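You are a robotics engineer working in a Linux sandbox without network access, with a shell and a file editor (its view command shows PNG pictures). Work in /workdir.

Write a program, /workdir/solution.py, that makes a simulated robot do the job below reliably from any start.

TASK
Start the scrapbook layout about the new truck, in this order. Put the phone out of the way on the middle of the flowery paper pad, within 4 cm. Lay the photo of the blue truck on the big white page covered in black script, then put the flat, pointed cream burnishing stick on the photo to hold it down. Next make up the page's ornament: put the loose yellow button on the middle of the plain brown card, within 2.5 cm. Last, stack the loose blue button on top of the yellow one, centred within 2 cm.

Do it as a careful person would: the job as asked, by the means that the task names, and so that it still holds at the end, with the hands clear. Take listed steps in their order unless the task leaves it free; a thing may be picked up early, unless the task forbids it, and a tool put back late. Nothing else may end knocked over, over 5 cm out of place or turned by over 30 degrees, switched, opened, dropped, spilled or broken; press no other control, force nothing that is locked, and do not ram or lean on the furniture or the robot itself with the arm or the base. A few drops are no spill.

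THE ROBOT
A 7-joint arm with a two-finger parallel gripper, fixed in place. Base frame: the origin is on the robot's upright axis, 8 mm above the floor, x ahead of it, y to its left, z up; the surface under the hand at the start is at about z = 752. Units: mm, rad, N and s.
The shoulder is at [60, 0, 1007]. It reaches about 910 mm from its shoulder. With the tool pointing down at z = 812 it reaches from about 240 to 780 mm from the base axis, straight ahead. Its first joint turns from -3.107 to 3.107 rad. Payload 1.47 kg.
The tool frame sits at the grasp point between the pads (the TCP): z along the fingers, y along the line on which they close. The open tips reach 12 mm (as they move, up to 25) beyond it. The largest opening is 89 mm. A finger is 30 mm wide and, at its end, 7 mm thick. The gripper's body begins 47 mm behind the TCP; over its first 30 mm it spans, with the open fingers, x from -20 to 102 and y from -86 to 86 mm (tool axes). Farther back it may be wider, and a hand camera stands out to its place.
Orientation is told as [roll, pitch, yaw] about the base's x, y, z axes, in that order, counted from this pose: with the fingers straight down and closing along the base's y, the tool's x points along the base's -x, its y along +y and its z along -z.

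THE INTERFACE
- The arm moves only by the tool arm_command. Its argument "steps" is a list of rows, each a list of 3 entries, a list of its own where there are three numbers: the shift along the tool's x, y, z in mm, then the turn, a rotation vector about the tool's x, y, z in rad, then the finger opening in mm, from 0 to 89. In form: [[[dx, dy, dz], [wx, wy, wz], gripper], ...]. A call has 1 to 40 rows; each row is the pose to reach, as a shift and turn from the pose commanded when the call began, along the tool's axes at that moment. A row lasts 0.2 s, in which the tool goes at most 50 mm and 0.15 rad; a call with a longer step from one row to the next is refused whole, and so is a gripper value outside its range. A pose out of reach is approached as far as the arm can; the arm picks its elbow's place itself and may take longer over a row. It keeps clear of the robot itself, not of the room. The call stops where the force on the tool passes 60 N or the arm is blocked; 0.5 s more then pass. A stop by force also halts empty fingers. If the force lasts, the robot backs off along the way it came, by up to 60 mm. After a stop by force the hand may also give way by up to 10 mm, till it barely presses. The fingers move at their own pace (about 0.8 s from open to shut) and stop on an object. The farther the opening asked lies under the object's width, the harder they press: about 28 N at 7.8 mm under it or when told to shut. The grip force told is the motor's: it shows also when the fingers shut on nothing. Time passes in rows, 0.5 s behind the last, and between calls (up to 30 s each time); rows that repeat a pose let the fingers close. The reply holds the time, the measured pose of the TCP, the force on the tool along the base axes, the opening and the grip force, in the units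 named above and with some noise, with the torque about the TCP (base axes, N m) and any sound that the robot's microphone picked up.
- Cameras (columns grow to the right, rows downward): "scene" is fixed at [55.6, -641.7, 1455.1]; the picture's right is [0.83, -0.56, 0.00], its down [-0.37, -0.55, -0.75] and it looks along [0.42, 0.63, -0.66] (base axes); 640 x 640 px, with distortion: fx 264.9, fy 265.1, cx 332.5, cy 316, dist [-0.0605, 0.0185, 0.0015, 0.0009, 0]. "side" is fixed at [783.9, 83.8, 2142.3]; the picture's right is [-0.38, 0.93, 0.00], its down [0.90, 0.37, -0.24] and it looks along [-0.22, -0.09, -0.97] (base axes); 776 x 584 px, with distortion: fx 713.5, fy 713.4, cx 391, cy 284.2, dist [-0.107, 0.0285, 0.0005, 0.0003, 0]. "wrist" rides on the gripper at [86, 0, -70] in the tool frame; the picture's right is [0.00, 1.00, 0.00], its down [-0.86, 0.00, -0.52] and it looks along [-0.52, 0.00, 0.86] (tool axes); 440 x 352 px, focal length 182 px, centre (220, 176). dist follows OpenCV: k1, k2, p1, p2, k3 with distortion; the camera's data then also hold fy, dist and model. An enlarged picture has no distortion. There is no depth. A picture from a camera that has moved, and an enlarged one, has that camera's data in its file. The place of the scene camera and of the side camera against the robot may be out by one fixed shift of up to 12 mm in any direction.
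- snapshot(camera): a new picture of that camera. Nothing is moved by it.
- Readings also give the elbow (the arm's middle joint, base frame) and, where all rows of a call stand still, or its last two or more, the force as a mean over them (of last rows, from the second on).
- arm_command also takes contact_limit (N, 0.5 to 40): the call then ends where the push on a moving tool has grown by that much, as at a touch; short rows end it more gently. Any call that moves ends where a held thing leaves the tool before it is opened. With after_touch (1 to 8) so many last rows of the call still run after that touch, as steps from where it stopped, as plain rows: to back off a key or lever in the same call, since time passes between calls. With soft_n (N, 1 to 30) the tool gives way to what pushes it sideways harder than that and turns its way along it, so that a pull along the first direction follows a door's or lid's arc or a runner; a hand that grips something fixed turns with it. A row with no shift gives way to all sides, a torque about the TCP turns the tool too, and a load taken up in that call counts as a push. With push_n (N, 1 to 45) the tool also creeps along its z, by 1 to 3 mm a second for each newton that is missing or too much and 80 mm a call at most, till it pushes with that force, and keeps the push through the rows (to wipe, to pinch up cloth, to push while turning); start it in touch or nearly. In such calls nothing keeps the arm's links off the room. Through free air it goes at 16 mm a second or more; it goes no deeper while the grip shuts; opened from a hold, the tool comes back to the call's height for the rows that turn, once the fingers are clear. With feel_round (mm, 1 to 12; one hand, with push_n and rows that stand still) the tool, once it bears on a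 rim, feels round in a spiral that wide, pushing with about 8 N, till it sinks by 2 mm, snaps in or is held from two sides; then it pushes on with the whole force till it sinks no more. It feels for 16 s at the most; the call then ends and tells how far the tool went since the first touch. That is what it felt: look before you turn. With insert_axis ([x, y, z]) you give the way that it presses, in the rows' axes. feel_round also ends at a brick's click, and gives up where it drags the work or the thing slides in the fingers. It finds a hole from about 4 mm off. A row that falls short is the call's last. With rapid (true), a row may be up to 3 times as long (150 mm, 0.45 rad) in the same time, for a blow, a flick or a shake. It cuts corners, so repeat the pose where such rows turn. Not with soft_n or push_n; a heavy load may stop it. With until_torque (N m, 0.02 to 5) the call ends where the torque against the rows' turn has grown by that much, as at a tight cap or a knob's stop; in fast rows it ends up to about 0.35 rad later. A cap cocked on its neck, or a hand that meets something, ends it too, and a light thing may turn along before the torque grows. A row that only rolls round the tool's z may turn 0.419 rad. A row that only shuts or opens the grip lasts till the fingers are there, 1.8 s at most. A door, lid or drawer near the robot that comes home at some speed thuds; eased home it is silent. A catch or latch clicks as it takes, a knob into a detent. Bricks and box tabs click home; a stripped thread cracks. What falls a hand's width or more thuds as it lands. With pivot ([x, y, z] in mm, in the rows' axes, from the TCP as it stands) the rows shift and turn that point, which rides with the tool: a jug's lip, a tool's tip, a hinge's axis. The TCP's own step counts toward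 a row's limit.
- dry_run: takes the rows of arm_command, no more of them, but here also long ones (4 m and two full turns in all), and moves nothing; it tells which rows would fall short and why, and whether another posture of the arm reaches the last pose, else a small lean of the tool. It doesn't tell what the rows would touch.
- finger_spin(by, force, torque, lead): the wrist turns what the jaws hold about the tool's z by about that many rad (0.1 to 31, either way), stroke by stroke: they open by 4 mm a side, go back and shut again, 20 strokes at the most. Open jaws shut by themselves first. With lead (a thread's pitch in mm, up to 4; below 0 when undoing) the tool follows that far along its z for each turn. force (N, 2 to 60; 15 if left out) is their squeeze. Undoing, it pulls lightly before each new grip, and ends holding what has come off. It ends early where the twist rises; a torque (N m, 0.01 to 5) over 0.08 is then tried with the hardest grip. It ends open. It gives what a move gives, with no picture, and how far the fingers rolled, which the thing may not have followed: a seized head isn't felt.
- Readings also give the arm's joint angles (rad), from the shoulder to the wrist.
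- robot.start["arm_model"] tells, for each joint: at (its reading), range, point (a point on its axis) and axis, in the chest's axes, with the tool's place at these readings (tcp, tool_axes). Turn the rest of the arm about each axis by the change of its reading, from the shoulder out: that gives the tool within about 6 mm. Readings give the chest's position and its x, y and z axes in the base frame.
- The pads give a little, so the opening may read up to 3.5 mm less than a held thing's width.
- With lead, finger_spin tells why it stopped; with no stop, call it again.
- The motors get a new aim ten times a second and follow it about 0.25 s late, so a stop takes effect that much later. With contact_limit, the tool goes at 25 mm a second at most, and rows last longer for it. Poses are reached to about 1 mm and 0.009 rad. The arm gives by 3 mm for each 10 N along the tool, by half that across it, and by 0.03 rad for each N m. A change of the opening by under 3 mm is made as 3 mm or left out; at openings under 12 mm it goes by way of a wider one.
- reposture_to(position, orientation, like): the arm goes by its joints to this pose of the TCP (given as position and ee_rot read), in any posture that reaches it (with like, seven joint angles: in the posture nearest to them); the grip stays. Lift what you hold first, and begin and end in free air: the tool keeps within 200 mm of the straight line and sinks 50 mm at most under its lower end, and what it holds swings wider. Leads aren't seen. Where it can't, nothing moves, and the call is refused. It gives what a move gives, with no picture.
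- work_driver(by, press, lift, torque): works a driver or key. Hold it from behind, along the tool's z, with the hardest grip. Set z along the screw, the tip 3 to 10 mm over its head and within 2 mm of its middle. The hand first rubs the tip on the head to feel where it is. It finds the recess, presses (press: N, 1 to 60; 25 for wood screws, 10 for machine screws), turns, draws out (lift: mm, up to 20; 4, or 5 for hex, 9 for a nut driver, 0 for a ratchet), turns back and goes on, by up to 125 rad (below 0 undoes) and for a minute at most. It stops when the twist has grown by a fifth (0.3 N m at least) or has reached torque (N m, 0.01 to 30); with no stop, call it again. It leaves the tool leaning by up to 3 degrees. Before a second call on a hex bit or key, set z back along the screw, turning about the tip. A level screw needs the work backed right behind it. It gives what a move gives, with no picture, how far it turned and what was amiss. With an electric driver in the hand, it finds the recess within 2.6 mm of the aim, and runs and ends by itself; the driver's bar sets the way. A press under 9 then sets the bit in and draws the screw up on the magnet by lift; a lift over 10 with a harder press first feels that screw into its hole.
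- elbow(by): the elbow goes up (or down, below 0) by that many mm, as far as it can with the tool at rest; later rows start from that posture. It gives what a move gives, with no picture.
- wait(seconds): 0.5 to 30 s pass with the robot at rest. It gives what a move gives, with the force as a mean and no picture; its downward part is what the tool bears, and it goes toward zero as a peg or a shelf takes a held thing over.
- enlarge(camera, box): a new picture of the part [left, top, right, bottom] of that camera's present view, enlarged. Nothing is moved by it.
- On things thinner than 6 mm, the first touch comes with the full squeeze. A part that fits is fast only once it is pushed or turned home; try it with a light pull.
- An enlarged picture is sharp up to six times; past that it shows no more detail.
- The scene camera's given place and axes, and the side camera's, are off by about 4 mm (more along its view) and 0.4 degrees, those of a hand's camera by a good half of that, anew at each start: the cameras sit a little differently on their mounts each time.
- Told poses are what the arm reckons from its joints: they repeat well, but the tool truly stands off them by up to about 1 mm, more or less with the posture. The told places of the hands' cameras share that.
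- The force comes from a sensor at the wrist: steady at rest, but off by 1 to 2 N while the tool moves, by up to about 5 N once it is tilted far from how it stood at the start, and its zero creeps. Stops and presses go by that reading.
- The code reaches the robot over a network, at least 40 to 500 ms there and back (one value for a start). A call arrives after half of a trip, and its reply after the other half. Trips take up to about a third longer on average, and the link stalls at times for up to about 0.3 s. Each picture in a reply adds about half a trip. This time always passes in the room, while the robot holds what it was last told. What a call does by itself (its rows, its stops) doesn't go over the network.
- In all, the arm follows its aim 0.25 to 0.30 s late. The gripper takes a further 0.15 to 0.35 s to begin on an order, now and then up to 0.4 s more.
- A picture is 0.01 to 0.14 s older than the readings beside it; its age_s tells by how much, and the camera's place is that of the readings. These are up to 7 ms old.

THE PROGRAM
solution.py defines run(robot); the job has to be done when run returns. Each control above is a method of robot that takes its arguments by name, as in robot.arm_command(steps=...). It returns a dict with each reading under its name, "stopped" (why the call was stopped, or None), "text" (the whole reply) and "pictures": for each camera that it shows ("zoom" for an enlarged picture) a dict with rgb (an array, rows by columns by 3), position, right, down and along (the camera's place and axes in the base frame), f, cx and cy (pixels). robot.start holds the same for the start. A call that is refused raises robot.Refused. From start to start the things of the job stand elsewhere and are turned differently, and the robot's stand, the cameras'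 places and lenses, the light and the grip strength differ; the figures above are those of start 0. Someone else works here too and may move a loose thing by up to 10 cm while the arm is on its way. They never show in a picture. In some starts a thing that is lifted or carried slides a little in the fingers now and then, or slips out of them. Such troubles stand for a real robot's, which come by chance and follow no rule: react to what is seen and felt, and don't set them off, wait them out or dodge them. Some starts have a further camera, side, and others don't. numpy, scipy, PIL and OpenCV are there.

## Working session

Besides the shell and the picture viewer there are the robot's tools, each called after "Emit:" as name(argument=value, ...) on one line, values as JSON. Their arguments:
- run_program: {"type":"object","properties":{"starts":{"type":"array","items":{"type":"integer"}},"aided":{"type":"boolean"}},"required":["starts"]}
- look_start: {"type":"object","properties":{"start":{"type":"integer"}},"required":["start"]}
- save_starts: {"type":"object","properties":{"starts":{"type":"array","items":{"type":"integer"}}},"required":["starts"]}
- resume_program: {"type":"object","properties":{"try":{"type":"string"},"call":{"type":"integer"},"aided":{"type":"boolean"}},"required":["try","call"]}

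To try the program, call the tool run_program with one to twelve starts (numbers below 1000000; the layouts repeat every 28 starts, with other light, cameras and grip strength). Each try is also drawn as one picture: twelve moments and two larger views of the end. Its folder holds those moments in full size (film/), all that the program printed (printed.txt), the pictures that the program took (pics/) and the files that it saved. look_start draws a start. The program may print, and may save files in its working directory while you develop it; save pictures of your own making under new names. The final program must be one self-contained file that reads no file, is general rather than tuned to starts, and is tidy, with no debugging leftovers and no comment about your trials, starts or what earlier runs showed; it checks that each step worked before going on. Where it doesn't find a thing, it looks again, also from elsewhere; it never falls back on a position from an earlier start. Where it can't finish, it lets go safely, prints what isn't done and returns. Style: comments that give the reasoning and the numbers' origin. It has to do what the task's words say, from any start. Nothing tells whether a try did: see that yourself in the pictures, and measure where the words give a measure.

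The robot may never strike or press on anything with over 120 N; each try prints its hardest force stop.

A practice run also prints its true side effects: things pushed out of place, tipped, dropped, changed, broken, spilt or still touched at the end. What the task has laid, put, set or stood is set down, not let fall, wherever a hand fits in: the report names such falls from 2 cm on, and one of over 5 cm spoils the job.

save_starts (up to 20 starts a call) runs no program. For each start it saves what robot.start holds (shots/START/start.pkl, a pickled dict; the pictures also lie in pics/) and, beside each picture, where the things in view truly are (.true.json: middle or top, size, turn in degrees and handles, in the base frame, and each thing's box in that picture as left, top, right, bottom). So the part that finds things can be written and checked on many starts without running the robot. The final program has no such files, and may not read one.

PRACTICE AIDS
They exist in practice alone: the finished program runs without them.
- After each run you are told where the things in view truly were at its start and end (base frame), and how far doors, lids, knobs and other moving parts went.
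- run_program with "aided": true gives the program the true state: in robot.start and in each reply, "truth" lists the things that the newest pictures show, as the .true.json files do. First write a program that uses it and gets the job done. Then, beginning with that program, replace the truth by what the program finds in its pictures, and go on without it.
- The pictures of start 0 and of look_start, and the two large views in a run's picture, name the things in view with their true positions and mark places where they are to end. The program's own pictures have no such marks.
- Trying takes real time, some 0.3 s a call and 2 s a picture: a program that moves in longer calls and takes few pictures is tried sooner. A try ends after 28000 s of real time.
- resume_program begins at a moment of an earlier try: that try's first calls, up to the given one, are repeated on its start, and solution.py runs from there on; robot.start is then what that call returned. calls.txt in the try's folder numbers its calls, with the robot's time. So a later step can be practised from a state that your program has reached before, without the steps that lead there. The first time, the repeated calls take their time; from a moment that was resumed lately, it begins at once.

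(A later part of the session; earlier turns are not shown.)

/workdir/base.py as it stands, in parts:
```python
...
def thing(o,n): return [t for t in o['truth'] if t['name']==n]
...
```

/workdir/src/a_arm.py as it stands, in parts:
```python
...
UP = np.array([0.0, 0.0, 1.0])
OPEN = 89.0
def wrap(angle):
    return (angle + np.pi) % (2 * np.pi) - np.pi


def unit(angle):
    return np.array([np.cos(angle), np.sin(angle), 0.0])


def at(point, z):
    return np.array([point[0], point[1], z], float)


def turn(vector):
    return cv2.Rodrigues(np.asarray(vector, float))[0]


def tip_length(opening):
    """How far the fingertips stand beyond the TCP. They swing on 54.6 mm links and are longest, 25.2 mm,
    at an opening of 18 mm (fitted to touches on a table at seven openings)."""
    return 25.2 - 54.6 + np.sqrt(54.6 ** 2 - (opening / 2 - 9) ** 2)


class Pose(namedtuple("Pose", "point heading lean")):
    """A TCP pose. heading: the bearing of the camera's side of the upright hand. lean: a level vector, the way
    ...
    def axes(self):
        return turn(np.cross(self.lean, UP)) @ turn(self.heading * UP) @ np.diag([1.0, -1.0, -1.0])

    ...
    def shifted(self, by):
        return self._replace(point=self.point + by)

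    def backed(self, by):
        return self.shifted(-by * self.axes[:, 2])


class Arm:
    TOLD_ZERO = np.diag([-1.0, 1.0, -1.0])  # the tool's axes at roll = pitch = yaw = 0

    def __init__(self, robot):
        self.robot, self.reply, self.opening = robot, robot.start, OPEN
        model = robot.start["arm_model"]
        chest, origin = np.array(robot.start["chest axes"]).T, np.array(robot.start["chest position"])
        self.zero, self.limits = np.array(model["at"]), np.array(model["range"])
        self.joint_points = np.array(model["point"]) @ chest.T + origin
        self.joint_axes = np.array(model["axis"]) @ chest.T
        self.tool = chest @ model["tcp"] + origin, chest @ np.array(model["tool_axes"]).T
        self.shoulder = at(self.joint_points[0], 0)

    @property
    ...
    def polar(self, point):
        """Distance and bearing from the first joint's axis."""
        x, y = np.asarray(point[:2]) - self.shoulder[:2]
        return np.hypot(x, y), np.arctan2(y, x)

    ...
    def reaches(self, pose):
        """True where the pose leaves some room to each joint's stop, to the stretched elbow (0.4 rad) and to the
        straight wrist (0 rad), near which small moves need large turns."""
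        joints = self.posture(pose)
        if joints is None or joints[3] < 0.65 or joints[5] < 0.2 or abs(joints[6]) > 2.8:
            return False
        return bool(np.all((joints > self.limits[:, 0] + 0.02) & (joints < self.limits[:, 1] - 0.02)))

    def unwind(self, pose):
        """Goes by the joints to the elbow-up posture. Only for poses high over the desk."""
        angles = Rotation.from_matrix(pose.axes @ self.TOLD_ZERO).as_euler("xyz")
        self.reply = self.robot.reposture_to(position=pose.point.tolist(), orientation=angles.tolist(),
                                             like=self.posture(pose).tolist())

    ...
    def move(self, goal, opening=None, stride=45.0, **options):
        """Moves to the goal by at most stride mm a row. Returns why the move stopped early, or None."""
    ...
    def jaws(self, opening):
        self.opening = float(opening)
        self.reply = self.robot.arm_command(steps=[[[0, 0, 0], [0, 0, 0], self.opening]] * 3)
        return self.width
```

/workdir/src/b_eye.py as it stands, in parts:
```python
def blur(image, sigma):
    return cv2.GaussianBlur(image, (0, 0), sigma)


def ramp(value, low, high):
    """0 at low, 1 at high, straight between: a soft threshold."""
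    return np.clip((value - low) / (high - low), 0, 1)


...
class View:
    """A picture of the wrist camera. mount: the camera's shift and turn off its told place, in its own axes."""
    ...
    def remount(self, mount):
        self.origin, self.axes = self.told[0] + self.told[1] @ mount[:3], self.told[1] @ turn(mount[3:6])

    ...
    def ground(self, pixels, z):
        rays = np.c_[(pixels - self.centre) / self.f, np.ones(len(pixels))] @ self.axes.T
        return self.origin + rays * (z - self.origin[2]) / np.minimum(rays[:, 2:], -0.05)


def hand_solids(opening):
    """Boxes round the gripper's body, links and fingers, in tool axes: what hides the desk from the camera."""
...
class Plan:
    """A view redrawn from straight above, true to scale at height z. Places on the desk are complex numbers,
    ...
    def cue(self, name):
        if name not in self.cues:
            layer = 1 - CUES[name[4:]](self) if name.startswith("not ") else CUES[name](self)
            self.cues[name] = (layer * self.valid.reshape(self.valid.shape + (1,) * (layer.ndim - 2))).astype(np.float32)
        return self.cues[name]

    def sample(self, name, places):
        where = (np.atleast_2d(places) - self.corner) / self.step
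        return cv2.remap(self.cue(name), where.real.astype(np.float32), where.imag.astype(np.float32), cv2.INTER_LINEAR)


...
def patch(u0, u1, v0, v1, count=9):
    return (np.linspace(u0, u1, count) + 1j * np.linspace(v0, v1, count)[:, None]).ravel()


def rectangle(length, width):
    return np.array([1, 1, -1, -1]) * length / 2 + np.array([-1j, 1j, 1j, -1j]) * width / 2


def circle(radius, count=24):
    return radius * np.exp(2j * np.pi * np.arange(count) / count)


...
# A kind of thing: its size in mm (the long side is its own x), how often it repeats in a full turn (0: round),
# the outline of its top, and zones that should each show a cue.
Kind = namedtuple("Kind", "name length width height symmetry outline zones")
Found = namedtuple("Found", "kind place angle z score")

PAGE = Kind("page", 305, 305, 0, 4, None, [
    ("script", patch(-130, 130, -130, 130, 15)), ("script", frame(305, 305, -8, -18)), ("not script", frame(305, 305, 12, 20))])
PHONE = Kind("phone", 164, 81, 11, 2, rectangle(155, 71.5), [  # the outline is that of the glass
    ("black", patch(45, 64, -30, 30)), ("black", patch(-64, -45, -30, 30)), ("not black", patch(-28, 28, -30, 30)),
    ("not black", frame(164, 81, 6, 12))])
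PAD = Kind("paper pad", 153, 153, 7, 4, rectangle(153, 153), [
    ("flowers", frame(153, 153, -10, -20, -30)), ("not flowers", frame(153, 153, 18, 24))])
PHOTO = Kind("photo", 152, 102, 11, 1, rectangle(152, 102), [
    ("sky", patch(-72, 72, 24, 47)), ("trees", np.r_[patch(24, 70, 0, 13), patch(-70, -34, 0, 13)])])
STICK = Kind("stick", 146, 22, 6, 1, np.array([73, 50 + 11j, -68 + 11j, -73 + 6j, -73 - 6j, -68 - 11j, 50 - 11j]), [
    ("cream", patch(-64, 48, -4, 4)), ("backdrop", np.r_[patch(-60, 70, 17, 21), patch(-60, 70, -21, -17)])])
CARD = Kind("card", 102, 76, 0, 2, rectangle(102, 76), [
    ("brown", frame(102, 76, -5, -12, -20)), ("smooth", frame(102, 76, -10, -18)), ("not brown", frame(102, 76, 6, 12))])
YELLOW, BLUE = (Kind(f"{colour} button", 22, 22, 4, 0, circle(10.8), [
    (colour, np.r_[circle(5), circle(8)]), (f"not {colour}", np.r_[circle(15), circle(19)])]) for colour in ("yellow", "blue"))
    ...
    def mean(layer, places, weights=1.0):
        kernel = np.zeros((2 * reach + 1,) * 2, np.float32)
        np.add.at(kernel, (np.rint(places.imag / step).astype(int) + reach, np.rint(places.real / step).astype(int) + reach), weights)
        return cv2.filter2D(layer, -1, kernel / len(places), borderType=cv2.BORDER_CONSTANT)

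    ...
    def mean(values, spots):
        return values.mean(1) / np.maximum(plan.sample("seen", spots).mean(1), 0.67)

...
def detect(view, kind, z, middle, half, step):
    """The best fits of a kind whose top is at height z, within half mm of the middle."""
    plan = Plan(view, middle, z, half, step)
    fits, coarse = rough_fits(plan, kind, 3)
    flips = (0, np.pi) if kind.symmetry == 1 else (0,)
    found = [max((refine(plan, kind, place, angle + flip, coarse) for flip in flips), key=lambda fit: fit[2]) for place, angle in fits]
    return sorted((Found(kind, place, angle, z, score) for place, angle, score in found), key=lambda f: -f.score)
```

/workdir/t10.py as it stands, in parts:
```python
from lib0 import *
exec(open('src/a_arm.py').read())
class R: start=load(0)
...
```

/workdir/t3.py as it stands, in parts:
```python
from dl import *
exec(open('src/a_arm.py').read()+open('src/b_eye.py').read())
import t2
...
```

```bash
cd /workdir && python - <<'EOF'
s=open('src/b_eye.py').read()
def rep(a,b):
    global s
    assert a in s,a
    s=s.replace(a,b)
rep('''Kind = namedtuple("Kind", "name length width height symmetry outline zones")''','''Kind = namedtuple("Kind", "name length width height symmetry bar outline zones")''')
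rep('''# the outline of its top, and zones that should each show a cue.''','''# the score that it must reach (about midway between its own and its look-alikes'), the outline of its top, and
# zones that should each show a cue.''')
rep('305, 305, 0, 4, None','305, 305, 0, 4, 0.6, None')
rep('11, 2, rectangle(155','11, 2, 0.35, rectangle(155')
rep('7, 4, rectangle(153','7, 4, 0.3, rectangle(153')
rep('11, 1, rectangle(152','11, 1, 0.35, rectangle(152')
rep('6, 1, np.array','6, 1, 0.48, np.array')
rep('0, 2, rectangle(102','0, 2, 0.55, rectangle(102')
rep('4, 0, circle(10.8)','4, 0, 0.6, circle(10.8)')
rep('102, 11, 1, 0.35','102, 0, 1, 0.35')
open('src/b_eye.py','w').write(s)
s=open('src/a_arm.py').read()
rep('''def turn(vector):''','''def spot(place, z):
    """Places on the desk are complex numbers, x + iy in mm, so that turning a shape is a product."""
    return np.array([place.real, place.imag, z], float)


def place_of(point):
    return complex(point[0], point[1])


def turn(vector):''')
rep('''    def backed(self, by):
        return self.shifted(-by * self.axes[:, 2])
''','''    def backed(self, by):
        return self.shifted(-by * self.axes[:, 2])

    def turned(self, angle, place):
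        """Turned about the upright line through the place."""
        spin, pivot = turn(angle * UP), spot(place, 0)
        return Pose(pivot + spin @ (self.point - pivot), self.heading + angle, spin @ self.lean)

    def lowest(self, opening):
        """The height of the fingertips' lowest corner. They are 30 mm wide and 7 mm thick."""
        slope = self.axes[2]
        return self.point[2] + tip_length(opening) * slope[2] - 15 * abs(slope[0]) - (opening / 2 + 7) * abs(slope[1])

    def standing(self, z, opening):
        """Raised or lowered till that corner is at height z."""
        return self.shifted((z - self.lowest(opening)) * UP)
''')
s+='''
    def touch(self, pose, force=2.0):
        """Goes along the tool to the pose and up to 6 mm beyond, till something is felt. The last 6 mm before it are
        crept, since a stop comes 0.25 s late and the arm presses 3 N harder for each mm. The wrist's sensor wavers
        by up to 2 N in motion, so a touch that comes early is tried again with twice the force."""
        if self.move(pose.backed(6), stride=5, contact_limit=force + 1):
            if self.move(pose.backed(6), stride=1.5, contact_limit=2 * force):
                return
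        self.move(pose.backed(-6), stride=1.3, contact_limit=force)
'''
open('src/a_arm.py','w').write(s)
EOF
cat > src/c_look.py <<'EOF'


class GiveUp(Exception):
    pass


def clutter(view, found, z):
    """A function that tells how much lies at places round a found thing: sharp edges, and colours that are neither
    the desk's nor a shadow's."""
    plan = Plan(view, found.place, z, found.kind.length / 2 + 130, 1.0)
    steep = ramp(np.hypot(*np.gradient(blur(plan.light, 1))), 0.025, 0.07)
    odd = np.maximum(ramp(plan.light, -1.2, -1.8), ramp(np.hypot(plan.red, plan.blue), 0.2, 0.35))
    own = (plan.places - found.place) * np.exp(-1j * found.angle)
    beside = (np.abs(own.real) > found.kind.length / 2 + 3) | (np.abs(own.imag) > found.kind.width / 2 + 3)
    if not found.kind.symmetry:
        beside = np.abs(own) > found.kind.width / 2 + 4
    plan.cues["clutter"] = blur((np.maximum(steep, odd) * beside * plan.valid).astype(np.float32), 2.5)
    return lambda places: float(plan.sample("clutter", places).mean())


def matched_pixels(first, second, middle, z):
    """Pixels of two views that show the same bit of script, by correlating 25 mm squares of their plans."""
    plans = [Plan(view, middle, z, 170, 0.8) for view in (first, second)]
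    ink = [(blur(plan.light, 0.8) - blur(plan.light, 6)) * plan.valid for plan in plans]
    half, search, pairs = 15, 25, []
    grid = range(half + search, len(ink[0]) - half - search, 24)
    for row, column in itertools.product(grid, grid):
        square = np.s_[row - half:row + half + 1, column - half:column + half + 1]
        if not (plans[0].valid[square].all() and plans[1].valid[square].all()) or ink[0][square].std() < 0.05:
            continue
        around = ink[1][row - half - search:row + half + search + 1, column - half - search:column + half + search + 1]
        likeness = cv2.matchTemplate(around, ink[0][square], cv2.TM_CCOEFF_NORMED)
        _, best, _, (u, v) = cv2.minMaxLoc(likeness)
        if best > 0.7 and 0 < min(u, v) and max(u, v) < 2 * search:
            du, dv = ((a - c) / (2 * (a - 2 * b + c)) for a, b, c in (likeness[v, u - 1:u + 2], likeness[v - 1:v + 2, u]))
            place = plans[0].places[row, column]
            shift = 0.8 * complex(u - search + du, v - search + dv)
            pairs.append([first.pixels(spot(place, z)), second.pixels(spot(place + shift, z))])
    return np.array(pairs).reshape(-1, 2, 2)


class Eye:
    """Finds things with the wrist camera, the only one that every start has and that can be brought close."""

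    def __init__(self, robot, arm):
        self.robot, self.arm = robot, arm
        self.mount = np.zeros(6)
        self.desk = 760.0  # good to about 1 cm, till calibrate has measured it
        self.first_hand = arm.pose
        self.first_view = View(robot.start["pictures"]["wrist"], self.mount, arm.pose, [])
        self.lens = arm.pose.axes.T @ (self.first_view.origin - arm.pose.point)
        self.survey_views, self.surveys, self.known, self.latest = [], 0, {}, None

    def picture(self, place=None, radius=None, solids=()):
        """A new view: the whole picture, or enlarged to about the radius round a place."""
        hand = self.arm.pose
        height, width = self.first_view.rgb.shape[:2]
        share = 1
        if place is not None:
            points = np.array([spot(place + rim, self.desk) for rim in circle(radius, 8)])
            pixels = self.first_view.pixels((points - hand.point) @ hand.axes @ self.first_hand.axes.T + self.first_hand.point)
            low, high = (np.clip(end, 0, [width, height]) for end in (pixels.min(0), pixels.max(0)))
            share = max(0.25, *((high - low) / [width, height]))
        if share < 0.9:
            size = share * np.array([width, height])
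            corner = np.clip((low + high - size) / 2, 0, [width, height] - size)
            box = np.r_[corner, corner + size].astype(int).tolist()
            picture = self.robot.enlarge(camera="wrist", box=box)["pictures"]["zoom"]
        else:
            picture = self.robot.snapshot(camera="wrist")["pictures"]["wrist"]
        self.latest = View(picture, self.mount, hand, hand_solids(self.arm.width) + list(solids))
        return self.latest

    def travel(self, pose, opening=None):
        """Moves the empty hand. Far moves begin 130 mm over the desk, above all but the tallest things."""
        here = self.arm.pose
        if here.point[2] < self.desk + 120 and abs(place_of(pose.point - here.point)) > 40:
            self.arm.move(here.backed((self.desk + 130 - here.point[2]) / -here.axes[2, 2]))
        if self.arm.move(pose, opening):
            raise GiveUp("the arm met something on its way")

    def survey(self):
        """Pictures of the whole desk from 400 mm up: three of the far part with the camera looking straight down,
        three of the near part. Each further survey stands between the bearings of the one before, or beyond them."""
        shift = (0, 0.35, -0.35)[self.surveys % 3]
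        bearings = shift + np.array([-0.45, 0.25, 0.95])
        stands = [(b, 500, 310, 0.54) for b in bearings] + [(b, 380, 330, 0.0) for b in bearings[::-1]]
        self.survey_views = []
        for bearing, radius, height, lean in stands:
            pose = Pose(at(self.arm.shoulder + radius * unit(bearing), self.desk + height), bearing, lean * unit(bearing))
            if self.survey_views:
                self.travel(pose)
            else:
                self.travel(self.arm.pose._replace(point=at(self.arm.pose.point, self.desk + 200)).backed(120), OPEN)
                self.arm.unwind(pose)
            self.survey_views.append(self.picture())
        self.surveys += 1

    def leads(self, kind):
        """The best fits in the last survey that lie where the arm could work, best first."""
        fits = []
        for view in self.survey_views:
            z = self.desk + kind.height
            middle = place_of(view.ground(view.centre[None] * [1, 0.85], z)[0])
            fits += detect(view, kind, z, middle, 420, 2.0)
        leads = []
        for fit in sorted(fits, key=lambda fit: -fit.score):
            apart = all(abs(fit.place - lead.place) > 40 for lead in leads)
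            if apart and fit.score > kind.bar / 2 and 150 < self.arm.polar(spot(fit.place, 0))[0] < 950:
                leads.append(fit)
        return leads[:3]

    def calibrate(self):
        """The camera sits a few mm off its told place, as much as the open jaws clear the phone by. Four views of the
        script, turned against one another, agree only with the right mount and the right height of the desk."""
        for _ in range(3):
            self.survey()
            leads = self.leads(PAGE)
            if leads and leads[0].score > 0.8 * PAGE.bar:
                break
        else:
            raise GiveUp("the page with the script wasn't found")
        page, views = leads[0].place, []
        bearing = self.arm.polar(spot(page, 0))[1]
        for swing, lean in ((-1.5, 0), (0, 0), (1.5, 0), (1.5, 0.5)):
            heading = bearing + swing
            self.travel(Pose(spot(page, self.desk + 160) - 160 * lean * unit(heading), heading, lean * unit(heading)))
            views.append(self.picture(page, 120))
        matches = [(a, b, matched_pixels(a, b, page, self.desk)) for a, b in itertools.combinations(views, 2)]
        if sum(len(pairs) for _, _, pairs in matches) < 60:
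            raise GiveUp("the script couldn't be made out")

        def misfit(unknown, scale):
            for view in views:
                view.remount(unknown)
            gaps = np.concatenate([(a.ground(pairs[:, 0], unknown[6]) - b.ground(pairs[:, 1], unknown[6]))[:, :2].ravel()
                                   for a, b, pairs in matches])
            # Wide gaps, such as those on the phone, count little; the mount is held near its told place.
            return np.r_[0.3 * np.sign(gaps) * np.sqrt(np.log1p((gaps / scale) ** 2)), unknown[:3] / 2, unknown[3:6] / 0.003]

        unknown = np.r_[self.mount, self.desk]
        for scale in (2.0, 0.5):
            unknown = least_squares(misfit, unknown, args=(scale,), x_scale=[1, 1, 1, 0.002, 0.002, 0.002, 1]).x
        self.mount, self.desk = unknown[:6], unknown[6]
        for view in self.survey_views:
            view.remount(self.mount)

    def stand_over(self, place, distance, aslant):
        """Brings the camera over a place, as straight above as the arm can, or to one side, out of any glare. The
        camera looks 0.54 rad back toward the fingers; tilt and lean add up to 0.2 to keep the place clear of them."""
        bearing = self.arm.polar(spot(place, 0))[1]
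        swings = (0.9, -0.9, 1.6, -1.6, 0) if aslant else (0, 0.9, -0.9)
        tilts = (0.3, 0.4, -0.3, 0.5) if aslant else (0, 0.1, -0.1, 0.2, -0.2, 0.3, -0.3, 0.4, 0.5)
        for swing, tilt in itertools.product(swings, tilts):
            outward = unit(bearing + swing)
            pose = Pose(spot(place, self.desk) + distance * (UP + np.tan(tilt) * outward), bearing + swing, (0.2 - tilt) * outward)
            pose = pose.shifted(-pose.axes @ self.lens)
            if self.arm.reaches(pose):
                self.travel(pose, OPEN)
                return True
        return False

    def spy(self, view, kind, place, reach, rests=(0,)):
        """The best fit within reach of a place, on any of the heights over the desk that the thing may rest on."""
        half, step = kind.length / 2 + reach + 30, 2.0 if kind is PAGE else 1.0
        fits = [fit for rest in rests for fit in detect(view, kind, self.desk + rest + kind.height, place, half, step)]
        return max((fit for fit in fits if abs(fit.place - place) < reach + 10), key=lambda fit: fit.score,
                   default=Found(kind, place, 0, 0, 0))

    def inspect(self, kind, place, rests):
        """Looks closely for a thing within 110 mm of a place, since someone may have moved it by 100. It counts as
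        found once two sightings agree, which those of a look-alike at another height don't."""
        for aslant in (False, True, False):
            if not self.stand_over(place, 420 if kind is PAGE else 260, aslant):
                return None
            fit = self.spy(self.picture(place, kind.length / 2 + 115), kind, place, 110, rests)
            if fit.score >= kind.bar and abs(fit.place - place) < 8 + kind.width / 10:
                return fit
            if fit.score >= 0.7 * kind.bar:
                place = fit.place
            elif aslant:
                return None
        return None

    def locate(self, kind, rests=(0,)):
        """Looks where the thing last was, then at the leads of the last survey, then surveys anew from elsewhere."""
        def places():
            if kind.name in self.known:
                yield self.known[kind.name]
            for fresh in (False, True, True):
                if fresh:
                    self.survey()
                yield from (lead.place for lead in self.leads(kind))

        for place in places():
            found = self.inspect(kind, place, rests)
            if found:
                self.known[kind.name] = found.place
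                return found
        raise GiveUp(f"the {kind.name} wasn't found")
EOF
cat > src/d_job.py <<'EOF'


Grip = namedtuple("Grip", "pose opening cost")
HOVER = 55  # mm back along the tool: from here the camera still sees what the fingers are about to take
CARRY = 32  # mm under a carried thing: twice the ink pads' height, and no long fall if it slips
RAISED = 11  # mm: the photo's height where it lies on the eraser
PINCH_LEAN = 0.87  # rad: the farthest that the hand can lean before its lower knuckle meets the desk


def grips(found, mess):
    """Ways to take a flat thing across its width, best first, with the fingertips level with its underside. The hand
    leans where reach demands it, but a lean lifts part of the fingertips, so it is limited by the thing's height."""
    kind = found.kind
    opening = min(OPEN, kind.width + 16)
    if kind.symmetry:
        headings, rolls = (found.angle, found.angle + np.pi), (0, 0.03, -0.03, 0.06, -0.06, 0.1, -0.1)
        # The phone's side keys begin 22 mm from its middle, and a finger spans 15 mm to either side.
        offsets = (0,) if kind is PHONE else (0, 12, -12, 24, -24)
    else:
        headings, rolls, offsets = np.arange(24) * np.pi / 12, (0,), (0, 4, -4, 8, -8)
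    fingers = np.r_[patch(-16, 16, kind.width / 2 + 4, opening / 2 + 13), patch(-16, 16, -opening / 2 - 13, -kind.width / 2 - 4)]
    options = []
    for heading, offset in itertools.product(headings, offsets):
        middle = found.place + offset * np.exp(1j * heading)
        crowding = mess(middle + fingers * np.exp(1j * heading))
        for lean, roll in itertools.product((0, 0.05, 0.1, 0.15, 0.22, 0.3, 0.38, -0.05, -0.1, -0.2, -0.3), rolls):
            # A long thing is always met by the low corner; a round one only where its middle lies.
            gap = abs(roll) * (kind.width + 7) + (0 if kind.symmetry else 15 * abs(lean) - offset * lean)
            if gap > 0.55 * kind.height:
                continue
            pose = Pose(spot(middle, 0), heading, lean * unit(heading) + roll * unit(heading + np.pi / 2))
            pose = pose.backed(tip_length(kind.width) - kind.height / 2).standing(found.z - kind.height, kind.width)
            cost = 3 * crowding + 2 * gap / kind.height + abs(lean) + 1.5 * abs(offset) / kind.length
            options.append(Grip(pose, opening, cost))
    return options


def pinch_pose(edge, inward, z, opening, heading):
    """The leaning hand, one finger under the other, with the lower one's inner tip at the place and height given."""
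    pose = Pose(spot(edge, z), heading, PINCH_LEAN * spot(inward, 0))
    apart = pose.axes[:, 1] * np.sign(pose.axes[2, 1])
    return pose.backed(tip_length(opening)).shifted(apart * opening / 2)


class Job:
    def __init__(self, robot):
        self.arm = Arm(robot)
        self.eye = Eye(robot, self.arm)
        self.misses = []  # hand poses at which a grip came up empty

    def awkwardness(self, pose):
        """A small cost for turning the wrist far, and a large one for repeating a grip that failed."""
        swing = abs(wrap(pose.heading - self.arm.polar(pose.point)[1]))
        again = sum(np.linalg.norm(pose.point - miss.point) < 12 and abs(np.sin(pose.heading - miss.heading)) < 0.4
                    for miss in self.misses)
        return 0.06 * swing + 0.5 * again

    def workable(self, pose):
        return self.arm.reaches(pose) and self.arm.reaches(pose.backed(HOVER))

    def set_down_pose(self, pose, found, goal, top, slack):
        """The hand's pose that has the held thing on the goal at height top, or at most slack mm short of it."""
        bearing = self.arm.polar(spot(goal, 0))[1]
        for short, swing in itertools.product(np.unique([0, slack / 2, slack]), (0, 0.5, -0.5, 1.2, -1.2, 2.0, -2.0, 2.6, -2.6)):
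            shift = spot(goal - short * np.exp(1j * bearing) - found.place, top - (found.z - found.kind.height))
            there = pose.turned(bearing + swing - pose.heading, found.place).shifted(shift)
            if self.workable(there):
                return there
        return None

    def holds(self, kind):
        """The pads give by up to 3.5 mm."""
        return kind.width - 5 < self.arm.width < kind.width + 3

    def retreat(self, opening):
        self.arm.jaws(opening)
        self.arm.move(self.arm.pose.backed(HOVER), stride=20)

    def take(self, found, grip):
        """Grips the thing. Returns it as last seen and the hand's pose with it standing there, or None."""
        arm, eye, kind = self.arm, self.eye, found.kind
        eye.travel(grip.pose.backed(HOVER + 60), grip.opening)
        eye.travel(grip.pose.backed(HOVER))
        rest = found.z - kind.height
        now = eye.spy(eye.picture(found.place, kind.length / 2 + 40), kind, found.place, 15, (rest - eye.desk,))
        if now.score < 0.6 * kind.bar or abs(now.place - found.place) > 8:
            return None
        twist = wrap(2 * (now.angle - found.angle)) / 2 if kind.symmetry else 0
        pose = grip.pose.turned(twist / 2, found.place).shifted(spot(now.place - found.place, 0))
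        arm.move(pose.backed(HOVER / 2 + 5), stride=20)
        arm.touch(pose.backed((rest - pose.lowest(grip.opening)) / -pose.axes[2, 2]))
        # The fingers lengthen as they close. Shut, they are to clear what they have touched by 0.6 mm.
        floor = arm.pose.lowest(grip.opening)
        arm.move(arm.pose.standing(floor + 0.6, kind.width), stride=3)
        arm.jaws(0)
        if self.holds(kind):
            return now._replace(z=floor + kind.height), arm.pose
        self.misses.append(pose)
        self.retreat(grip.opening)
        return None

    def carry(self, kind, target, slack):
        """Takes a thing and sets it down on the middle of the target. The caller looks whether that worked."""
        arm, eye = self.arm, self.eye
        found = eye.locate(kind)
        options = grips(found, clutter(eye.latest, found, eye.desk + 6))
        for grip in sorted(options, key=lambda grip: grip.cost + self.awkwardness(grip.pose)):
            if self.workable(grip.pose) and self.set_down_pose(grip.pose, found, target.place, target.z, slack):
                break
        else:
            raise GiveUp(f"the {kind.name} or the {target.kind.name} is out of reach")
        taken = self.take(found, grip)
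        if not taken:
            return
        found, hand = taken
        there = self.set_down_pose(hand, found, target.place, target.z, slack + 4)
        for pose, stride in ((hand.backed(CARRY), 12), (there.backed(CARRY), 30)):
            if arm.move(pose, stride=stride) or not self.holds(kind):
                eye.known[kind.name] = place_of(arm.pose.point)
                self.retreat(grip.opening)
                return
        arm.touch(there)
        eye.known[kind.name] = target.place
        self.retreat(grip.opening)

    def pinch_photo(self, photo, page):
        arm, eye = self.arm, self.eye
        mess, spin, options = clutter(eye.latest, photo, eye.desk + 3), np.exp(1j * photo.angle), []
        for side, depth, room in ((1j, 51, 45), (-1j, 51, 45), (1, 76, 20), (-1, 76, 20)):
            inward = -side * spin
            for offset, hand in itertools.product(np.linspace(-room, room, 7), (1, -1)):
                edge = photo.place - depth * inward + offset * 1j * inward
                heading = np.angle(inward) + hand * np.pi / 2
                toward = abs(np.angle((page.place - photo.place) / inward))
                cost = 4 * mess(edge + patch(-32, -4, -18, 18) * inward) + abs(offset) / 150 + 0.3 * toward
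                pose = pinch_pose(edge, inward, eye.desk + 6, 18, heading)
                options.append((cost + self.awkwardness(pose), edge, inward, heading, depth, pose))
        for _, edge, inward, heading, depth, pose in sorted(options, key=lambda option: option[0]):
            if self.workable(pose):
                break
        else:
            raise GiveUp("the photo is out of reach")

        def at_edge(inside, z, opening=18):
            return pinch_pose(edge + inside * inward, inward, z, opening, heading)

        eye.travel(at_edge(-12, eye.desk + 150), 18)
        arm.move(at_edge(-12, eye.desk + 45), stride=25)
        now = eye.spy(eye.picture(photo.place, 110), PHOTO, photo.place, 15, (RAISED,))
        print("hover photo", now.score, now.place - photo.place)
        arm.move(at_edge(-12, eye.desk + 13), stride=5, contact_limit=3)
        arm.move(at_edge(-12, eye.desk), stride=1.3, contact_limit=2)
        low = eye.desk + arm.pose.point[2] - at_edge(0, eye.desk).point[2] + 0.7
        arm.move(at_edge(-12, low), stride=3)
        arm.move(at_edge(10, low), stride=4)
        arm.move(at_edge(10, low + 12), stride=4)
        arm.move(at_edge(10, low + 12, 0), 0, stride=2)
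        arm.jaws(0)
        print("pinch", low - eye.desk, arm.width)
        if arm.width < 0.7:
            self.misses.append(pose)
            self.retreat(18)
            return
        arm.move(at_edge(10, low + 80, 0), stride=12)
        goal = page.place - depth * inward + (edge + depth * inward - photo.place)

        def at_goal(inside, z, opening):
            return pinch_pose(goal + inside * inward, inward, z, opening, heading)

        if arm.move(at_goal(28, low + 80, 0), stride=25) or arm.width < 0.7:
            eye.known[PHOTO.name] = place_of(arm.pose.point) + depth * inward
            self.retreat(18)
            return
        arm.move(at_goal(8, low + 22, 0), stride=6)
        arm.move(at_goal(8, low + 22, 18), 18, stride=2)
        arm.move(at_goal(6, low + 5, 18), stride=4, contact_limit=3)
        arm.move(at_goal(6, low - 5, 18), stride=1.3, contact_limit=2)
        arm.move(arm.pose.shifted(UP), stride=3)
        arm.move(arm.pose.shifted(spot(-25 * inward, 0)), stride=4)
        arm.move(arm.pose.backed(HOVER), stride=20)
        eye.known[PHOTO.name] = page.place


def run(robot):
    job = Job(robot)
    eye = job.eye
    eye.calibrate()
    job.carry(PHONE, eye.locate(PAD), 22)
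    page = eye.locate(PAGE)
    job.pinch_photo(eye.locate(PHOTO, (0, RAISED)), page)
    job.carry(STICK, eye.locate(PHOTO, (0, RAISED)), 0)
    job.carry(YELLOW, eye.locate(CARD), 0)
    job.carry(BLUE, eye.locate(YELLOW), 0)
    eye.locate(BLUE, (4,))
EOF
sed -i '1i import itertools' src/a_arm.py
cat > src/z_dev.py <<'EOF'


# ---- development logging (not part of the final file)
import time as _time
_run = run
def _fmt(v):
    if isinstance(v, Found): return f"<{v.kind.name} {v.place.real:.1f},{v.place.imag:.1f} a{np.degrees(v.angle):.0f} z{v.z:.1f} s{v.score:.2f}>"
    if isinstance(v, Kind): return v.name
    if isinstance(v, Pose): return f"P({v.point[0]:.0f},{v.point[1]:.0f},{v.point[2]:.1f} h{v.heading:.2f} l{v.lean[0]:.2f},{v.lean[1]:.2f})"
    if isinstance(v, Grip): return f"G({_fmt(v.pose)} c{v.cost:.2f})"
    if isinstance(v, (complex, np.complexfloating)): return f"{v.real:.0f},{v.imag:.0f}"
    if isinstance(v, (float, np.floating)): return f"{v:.1f}"
    if isinstance(v, (list, tuple)): return "[" + " ".join(map(_fmt, v)) + "]"
    if isinstance(v, (View, Plan)): return ""
    return str(v)[:60]
_LOG = open("log.txt", "w")
_N = [0]
def _say(*a): print(f"#{_N[0]}", *a, file=_LOG, flush=True)
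def _wrap(cls, name, extra=None):
    f = getattr(cls, name, None)
    if f is None: return
    def g(self, *a, **k):
        r = f(self, *a, **k)
        _say(name, *map(_fmt, a), "->", _fmt(r), extra(self) if extra else "")
        return r
    setattr(cls, name, g)
for _n in ("spy", "leads"): _wrap(Eye, _n)
_wrap(Eye, "calibrate", lambda e: f"{np.round(e.mount[:3],1)} {np.round(e.mount[3:]*1e3,1)} desk {e.desk:.1f}")
_wrap(Eye, "survey")
_wrap(Arm, "touch", lambda a: f"at {_fmt(a.pose)} low {a.pose.lowest(a.width):.1f} w {a.width}")
_wrap(Arm, "jaws")
for _n in ("take", "carry", "settled", "draw"): _wrap(Job, _n)
_move = Arm.move
def _mv(self, goal, *a, **k):
    r = _move(self, goal, *a, **k); e = np.linalg.norm(self.pose.point - goal.point)
    if (r and "changed by" not in r) or (not r and e > 2.5): _say("MOVE", _fmt(goal), r, f"err {e:.1f}", self.reply["joint angles"], self.width)
    return r
Arm.move = _mv
class _Spy:
    def __init__(s, r): s._r = r; s._t = {}
    def __getattr__(s, n):
        v = getattr(s._r, n)
        if n in ("start", "Refused"): return v
        def f(*a, **k):
            o = v(*a, **k); _N[0] += 1
            for t in o.get("truth", []) or []:
                if t["name"] in ("phone", "paper pad", "truck photo", "paper burnisher", "kraft card", "button", "script scrapbook page", "eraser"):
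                    L = s._t.setdefault(t["name"], [])
                    if not any(np.abs(np.array(t["centre"]) - c).max() < 1.5 for c in L):
                        L.append(np.array(t["centre"])); _say("   truth", t["name"], t["centre"], t.get("yaw", ""), t.get("tilt", ""))
            return o
        return f
def run(robot):
    t0 = _time.process_time()
    try: _run(_Spy(robot))
    finally: _say("cpu", round(_time.process_time() - t0))
EOF
cat > mk.sh <<'EOF'
#!/bin/sh
cat src/a_arm.py src/b_eye.py src/c_look.py src/d_job.py > solution.py
[ "$1" = final ] || cat src/z_dev.py >> solution.py
[ -n "$2" ] && cat "$2" >> solution.py
python -m py_compile solution.py
EOF
chmod +x mk.sh; ./mk.sh dev; wc -l solution.py
```

```text
899 solution.py
```

Emit:
run_program(starts=[0], aided=true)

```text
start 0: the program ran to its end; ended at 275 s after 123 calls; force stops 0; side effects: none; picture: runs/011_start0/film.png
truly, at the start (base frame, mm): phone middle [425.0, -150.0, 757.0], turned 176.0 degrees; paper pad middle [753.0, 227.0, 755.0], turned 84.0 degrees; truck photo middle [440.0, 104.0, 763.0], its own corners [[367.0, 159.0, 762.0], [361.0, 58.0, 762.0], [513.0, 49.0, 762.0], [519.0, 150.0, 762.0]], 100% lying open; script scrapbook page middle [461.0, -139.0, 752.0], its own corners [[313.0, 19.0, 752.0], [304.0, -286.0, 752.0], [608.0, -296.0, 752.0], [618.0, 9.0, 752.0]], 100% lying open; paper burnisher middle [282.0, -4.0, 754.0], turned -107.0 degrees; button middle [684.0, 42.0, 753.0], turned 18.0 degrees; kraft card middle [348.0, 318.0, 752.0], its own corners [[297.0, 355.0, 752.0], [298.0, 279.0, 752.0], [400.0, 280.0, 752.0], [398.0, 356.0, 752.0]], 100% lying open; button middle [491.0, 174.0, 753.0], turned 8.0 degrees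; pink dotted paper middle [510.0, 280.0, 753.0], its own corners [[429.0, 351.0, 753.0], [439.0, 199.0, 752.0], [591.0, 210.0, 753.0], [581.0, 362.0, 753.0]], 100% lying open; green sprig paper middle [516.0, 288.0, 752.0], its own corners [[442.0, 366.0, 752.0], [439.0, 214.0, 752.0], [591.0, 211.0, 752.0], [594.0, 363.0, 752.0]], 100% lying open; yellow check paper middle [523.0, 296.0, 752.0], its own corners [[455.0, 380.0, 752.0], [439.0, 228.0, 752.0], [590.0, 212.0, 752.0], [606.0, 364.0, 752.0]], 100% lying open; embossing crank middle [544.0, 470.0, 875.0], turned to 0.0 degrees (shut 0.0, open 1440.0); black ink pad lid middle [745.0, 93.0, 763.0], turned -92.0 degrees; blank gift tag middle [627.0, 422.0, 752.0], its own corners [[657.0, 444.0, 752.0], [588.0, 446.0, 752.0], [587.0, 401.0, 752.0], [655.0, 399.0, 752.0]], 100% lying open; black ink pad middle [745.0, 93.0, 757.0], turned -92.0 degrees; paper pad's cover middle [755.0, 227.0, 758.0], turned to -0.0 degrees (shut 0.0, open 180.0)
truly, at the end (base frame, mm): phone middle [741.0, 225.0, 764.0], turned -72.0 degrees; paper pad middle [753.0, 227.0, 755.0], turned 84.0 degrees; truck photo middle [466.0, -141.0, 752.0], its own corners [[393.0, -87.0, 752.0], [388.0, -188.0, 752.0], [540.0, -196.0, 752.0], [545.0, -95.0, 753.0]], 100% lying open; script scrapbook page middle [461.0, -139.0, 752.0], its own corners [[314.0, 19.0, 752.0], [304.0, -286.0, 752.0], [609.0, -296.0, 752.0], [618.0, 9.0, 752.0]], 100% lying open; paper burnisher middle [467.0, -142.0, 755.0], turned 161.0 degrees; button middle [350.0, 317.0, 754.0], turned 67.0 degrees; kraft card middle [350.0, 317.0, 752.0], its own corners [[299.0, 354.0, 752.0], [299.0, 278.0, 752.0], [401.0, 279.0, 752.0], [400.0, 355.0, 752.0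]], 100% lying open; button middle [349.0, 317.0, 757.0], turned -20.0 degrees; eraser middle [440.0, 104.0, 757.0], turned -2.0 degrees; pink dotted paper middle [510.0, 280.0, 753.0], its own corners [[429.0, 351.0, 753.0], [439.0, 199.0, 752.0], [591.0, 210.0, 753.0], [581.0, 362.0, 753.0]], 100% lying open; green sprig paper middle [516.0, 288.0, 752.0], its own corners [[442.0, 366.0, 752.0], [439.0, 214.0, 752.0], [591.0, 211.0, 752.0], [594.0, 363.0, 752.0]], 100% lying open; road trip stamp middle [305.0, 495.0, 764.0], turned -85.0 degrees; yellow check paper middle [523.0, 296.0, 752.0], its own corners [[455.0, 380.0, 752.0], [439.0, 228.0, 752.0], [590.0, 212.0, 752.0], [606.0, 364.0, 752.0]], 100% lying open; embossing crank middle [544.0, 470.0, 875.0], turned to 0.0 degrees (shut 0.0, open 1440.0); love it stamp middle [307.0, 557.0, 764.0], turned -91.0 degrees; embossing folder's lid middle [442.0, 579.0, 790.0], turned to -0.0 degrees (shut 0.0, open 110.0)
truly, parts that move: embossing crank turns from 0 (shut) to 1440 (open) degrees: 0 at the start, 0 to 0 on the way, 0 at the end; paper pad's cover turns from 0 (shut) to 180 (open) degrees: -0 at the start, -0 to -0 on the way, -0 at the end; embossing folder's lid turns from 0 (shut) to 110 (open) degrees: -0 at the start, -0 to -0 on the way, -0 at the end; embossing folder slides from 0 (shut) to 200 (open) mm: 0 at the start, 0 to 0 on the way, 0 at the end; volume down key slides from 0 (shut) to 1 (open) mm: -0 at the start, -0 to -0 on the way, -0 at the end; volume up key slides from 0 (shut) to 1 (open) mm: -0 at the start, -0 to -0 on the way, -0 at the end; phone side key slides from 0 (shut) to 1 (open) mm: -0 at the start, -0 to -0 on the way, -0 at the end; punch lever turns from 0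 (shut) to 12 (open) degrees: -0 at the start, -0 to -0 on the way, -0 at the end
hover photo 0.8728642283834225 (0.26275898394101205-1.2390961436877888j)
pinch 6.054116716681392 1.7
```

```bash
cd /workdir && cat runs/011_start0/log.txt | cut -c1-190; wc -l src/*
```

```text
#1    truth phone [425.0, -150.0, 757.0] 176.0 0
#1    truth paper pad [753.0, 227.0, 755.0] 84.0 0
#1    truth truck photo [440.0, 104.0, 763.0]  
#1    truth script scrapbook page [461.0, -139.0, 752.0]  
#1    truth paper burnisher [282.0, -4.0, 754.0] -107.0 0
#1    truth button [684.0, 42.0, 753.0] 18.0 0
#1    truth kraft card [348.0, 318.0, 752.0]  
#1    truth button [491.0, 174.0, 753.0] 8.0 0
#13 survey -> None 
#13 leads page -> [<page 470.0,-145.2 a-3 z760.0 s0.88> <page 469.7,-81.6 a85 z760.0 s0.49> <page 378.9,-143.2 a90 z760.0 s0.41>] 
#21 calibrate -> None [-0.5  2.8  2.7] [-0.5  1.1 -1.2] desk 751.4
#21 leads paper pad -> [<paper pad 753.9,228.5 a-6 z758.4 s0.56> <paper pad 518.9,298.0 a83 z758.4 s0.16>] 
#23 spy  paper pad 754,229 110 [0] -> <paper pad 753.8,228.1 a84 z758.4 s0.60> 
#23 leads phone -> [<phone 425.9,-149.8 a86 z762.4 s0.75>] 
#25 spy  phone 426,-150 110 [0] -> <phone 425.4,-150.1 a86 z762.4 s0.80> 
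#28 spy  phone 425,-150 15 [0.0] -> <phone 424.6,-150.3 a86 z762.4 s0.79> 
#31 touch P(425,-150,763.5 h4.64 l0.00,0.00) -> None at P(426,-150,764.9 h-1.64 l0.00,-0.00) low 752.5 w 88.7
#33 jaws 0 -> 80.9 
#33 take <phone 425.4,-150.1 a86 z762.4 s0.80> G(P(425,-150,766.6 h4.64 l0.00,-0.00) c2.01) -> [<phone 424.6,-150.3 a86 z763.6 s0.79> P(425,-150,768.2 h-1.64 l0.00,-0.00)] 
#34    truth phone [425.0, -150.0, 789.0] 176.0 0
#35    truth phone [740.0, 224.0, 796.0] -72.0 0
#36    truth phone [740.0, 225.0, 768.0] -72.0 0
#37    truth phone [740.0, 224.0, 764.0] -72.0 0
#37 touch P(741,225,774.0 h0.32 l0.00,0.00) -> None at P(740,224,774.5 h0.32 l0.00,0.01) low 759.0 w 80.9
#38 jaws 89.0 -> 88.7 
#39 carry phone <paper pad 753.8,228.1 a84 z758.4 s0.60> 22 -> None 
#39 leads page -> [<page 456.3,-140.8 a88 z751.4 s0.88> <page 466.3,-85.0 a86 z751.4 s0.49> <page 370.0,-132.0 a86 z751.4 s0.41>] 
#41 MOVE P(388,-116,1085.2 h-0.34 l0.19,-0.07) None err 4.6 [-0.469, -0.604, 0.103, 2.285, 0.061, 1.262, -0.045] 88.7
#42 spy  page 456,-141 110 [0] -> <page 464.3,-138.6 a87 z751.4 s0.96> 
#42 leads photo -> [<photo 439.5,104.3 a-3 z751.4 s0.80>] 
#44 spy  photo 439,104 110 [0 11] -> <photo 440.4,104.2 a357 z762.4 s0.91> 
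#47 spy  photo 440,104 15 [11] -> <photo 440.7,103.0 a357 z762.4 s0.87> 
#51    truth truck photo [440.0, 99.0, 763.0]  
#53    truth truck photo [441.0, 101.0, 766.0]  
#54 jaws 0 -> 1.7 
#55    truth truck photo [441.0, 108.0, 809.0]  
#56    truth truck photo [464.0, -152.0, 808.0]  
#57    truth truck photo [466.0, -139.0, 763.0]  
#58    truth truck photo [466.0, -141.0, 752.0]  
#60    truth truck photo [466.0, -142.0, 754.0]  
#66    truth eraser [440.0, 104.0, 757.0] -2.0 0
#66 spy  photo 464,-139 110 [0 11] -> <photo 467.0,-141.4 a357 z751.4 s0.84> 
#66 leads stick -> [<stick 283.4,-2.6 a73 z757.4 s0.89> <stick 439.0,521.9 a355 z757.4 s0.42> <stick 433.2,62.7 a355 z757.4 s0.36>] 
#68 spy  stick 283,-3 110 [0] -> <stick 282.1,-4.8 a74 z757.4 s0.94> 
#71 spy  stick 282,-5 15 [0.0] -> <stick 282.0,-4.2 a73 z757.4 s0.84> 
#74 touch P(282,-4,775.7 h1.28 l0.00,0.00) -> None at P(282,-4,775.6 h1.28 l-0.00,-0.00) low 751.2 w 37.7
#76 jaws 0 -> 22.1 
#76 take <stick 282.1,-4.8 a74 z757.4 s0.94> G(P(282,-5,776.6 h1.28 l0.00,0.00) c0.27) -> [<stick 282.0,-4.2 a73 z757.2 s0.84> P(282,-4,777.3 h1.28 l0.00,0.01)] 
#77    truth paper burnisher [282.0, -4.0, 787.0] -106.0 0
#78    truth paper burnisher [467.0, -142.0, 786.0] 161.0 0
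#79    truth paper burnisher [467.0, -142.0, 761.0] 161.0 0
#80    truth paper burnisher [467.0, -142.0, 755.0] 161.0 0
#80 touch P(467,-142,777.5 h-0.33 l0.01,-0.00) -> None at P(467,-142,778.0 h-0.34 l0.01,-0.00) low 752.7 w 22.1
#81 jaws 38 -> 38.1 
#82 carry stick <photo 467.0,-141.4 a357 z751.4 s0.84> 0 -> None 
#82 leads card -> [<card 347.2,319.5 a1 z751.4 s0.93> <card 549.0,-512.6 a120 z751.4 s0.31>] 
#85 spy  card 347,320 110 [0] -> <card 348.2,317.7 a1 z751.4 s0.97> 
#85 leads yellow button -> [<yellow button 684.3,42.0 a0 z755.4 s0.73> <yellow button 361.5,-501.3 a0 z755.4 s0.39>] 
#87 spy  yellow button 684,42 110 [0] -> <yellow button 683.8,41.8 a0 z755.4 s0.97> 
#90 spy  yellow button 684,42 15 [0.0] -> <yellow button 684.4,41.4 a0 z755.4 s0.95> 
#93 touch P(684,41,775.7 h0.00 l0.00,0.00) -> None at P(685,42,775.9 h-0.00 l-0.00,0.00) low 751.4 w 37.7
#95 jaws 0 -> 22.1 
#95 take <yellow button 683.8,41.8 a0 z755.4 s0.97> G(P(684,42,776.6 h0.00 l0.00,0.00) c0.00) -> [<yellow button 684.4,41.4 a0 z755.5 s0.95> P(685,41,776.9 h-0.00 l-0.00,0.00)] 
#96    truth button [684.0, 41.0, 786.0] 18.0 0
#97    truth button [347.0, 316.0, 784.0] 66.0 0
#98    truth button [348.0, 317.0, 758.0] 66.0 0
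#99    truth button [349.0, 318.0, 754.0] 66.0 0
#99 touch P(349,318,776.8 h0.83 l-0.01,-0.00) -> None at P(349,318,777.5 h0.83 l-0.00,0.00) low 752.3 w 22.1
#100    truth kraft card [350.0, 317.0, 752.0]  
#100 jaws 38 -> 38.4 
#101 carry yellow button <card 348.2,317.7 a1 z751.4 s0.97> 0 -> None 
#104 spy  yellow button 348,318 110 [0] -> <yellow button 348.7,317.4 a0 z755.4 s0.97> 
#104 leads blue button -> [<blue button 491.5,174.8 a0 z755.4 s0.91> <blue button 493.7,87.4 a0 z755.4 s0.40> <blue button 402.8,-163.9 a0 z755.4 s0.30>] 
#106 spy  blue button 491,175 110 [0] -> <blue button 490.5,174.4 a0 z755.4 s0.97> 
#109 spy  blue button 491,174 15 [0.0] -> <blue button 491.3,174.5 a0 z755.4 s0.96> 
#112 touch P(491,175,775.7 h1.31 l0.00,0.00) -> None at P(491,175,775.8 h1.31 l0.00,0.00) low 751.6 w 38.4
#114 jaws 0 -> 22.1 
#114 take <blue button 490.5,174.4 a0 z755.4 s0.97> G(P(491,174,776.6 h1.31 l0.00,0.00) c0.01) -> [<blue button 491.3,174.5 a0 z755.5 s0.96> P(491,175,776.9 h1.31 l0.00,0.00)] 
#115    truth button [492.0, 174.0, 786.0] 8.0 0
#116    truth button [348.0, 317.0, 789.0] -19.0 0
#117    truth button [348.0, 317.0, 763.0] -20.0 0
#118 touch P(349,317,780.8 h0.83 l0.00,0.00) -> None at P(349,318,780.4 h0.83 l0.00,-0.00) low 755.2 w 22.1
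#119 jaws 38 -> 37.7 
#120 carry blue button <yellow button 348.7,317.4 a0 z755.4 s0.97> 0 -> None 
#123 spy  blue button 349,317 110 [4] -> <blue button 348.2,317.8 a0 z759.4 s0.97> 
#123 cpu 21
  192 src/a_arm.py
  257 src/b_eye.py
  200 src/c_look.py
  194 src/d_job.py
   56 src/z_dev.py
  899 total
```

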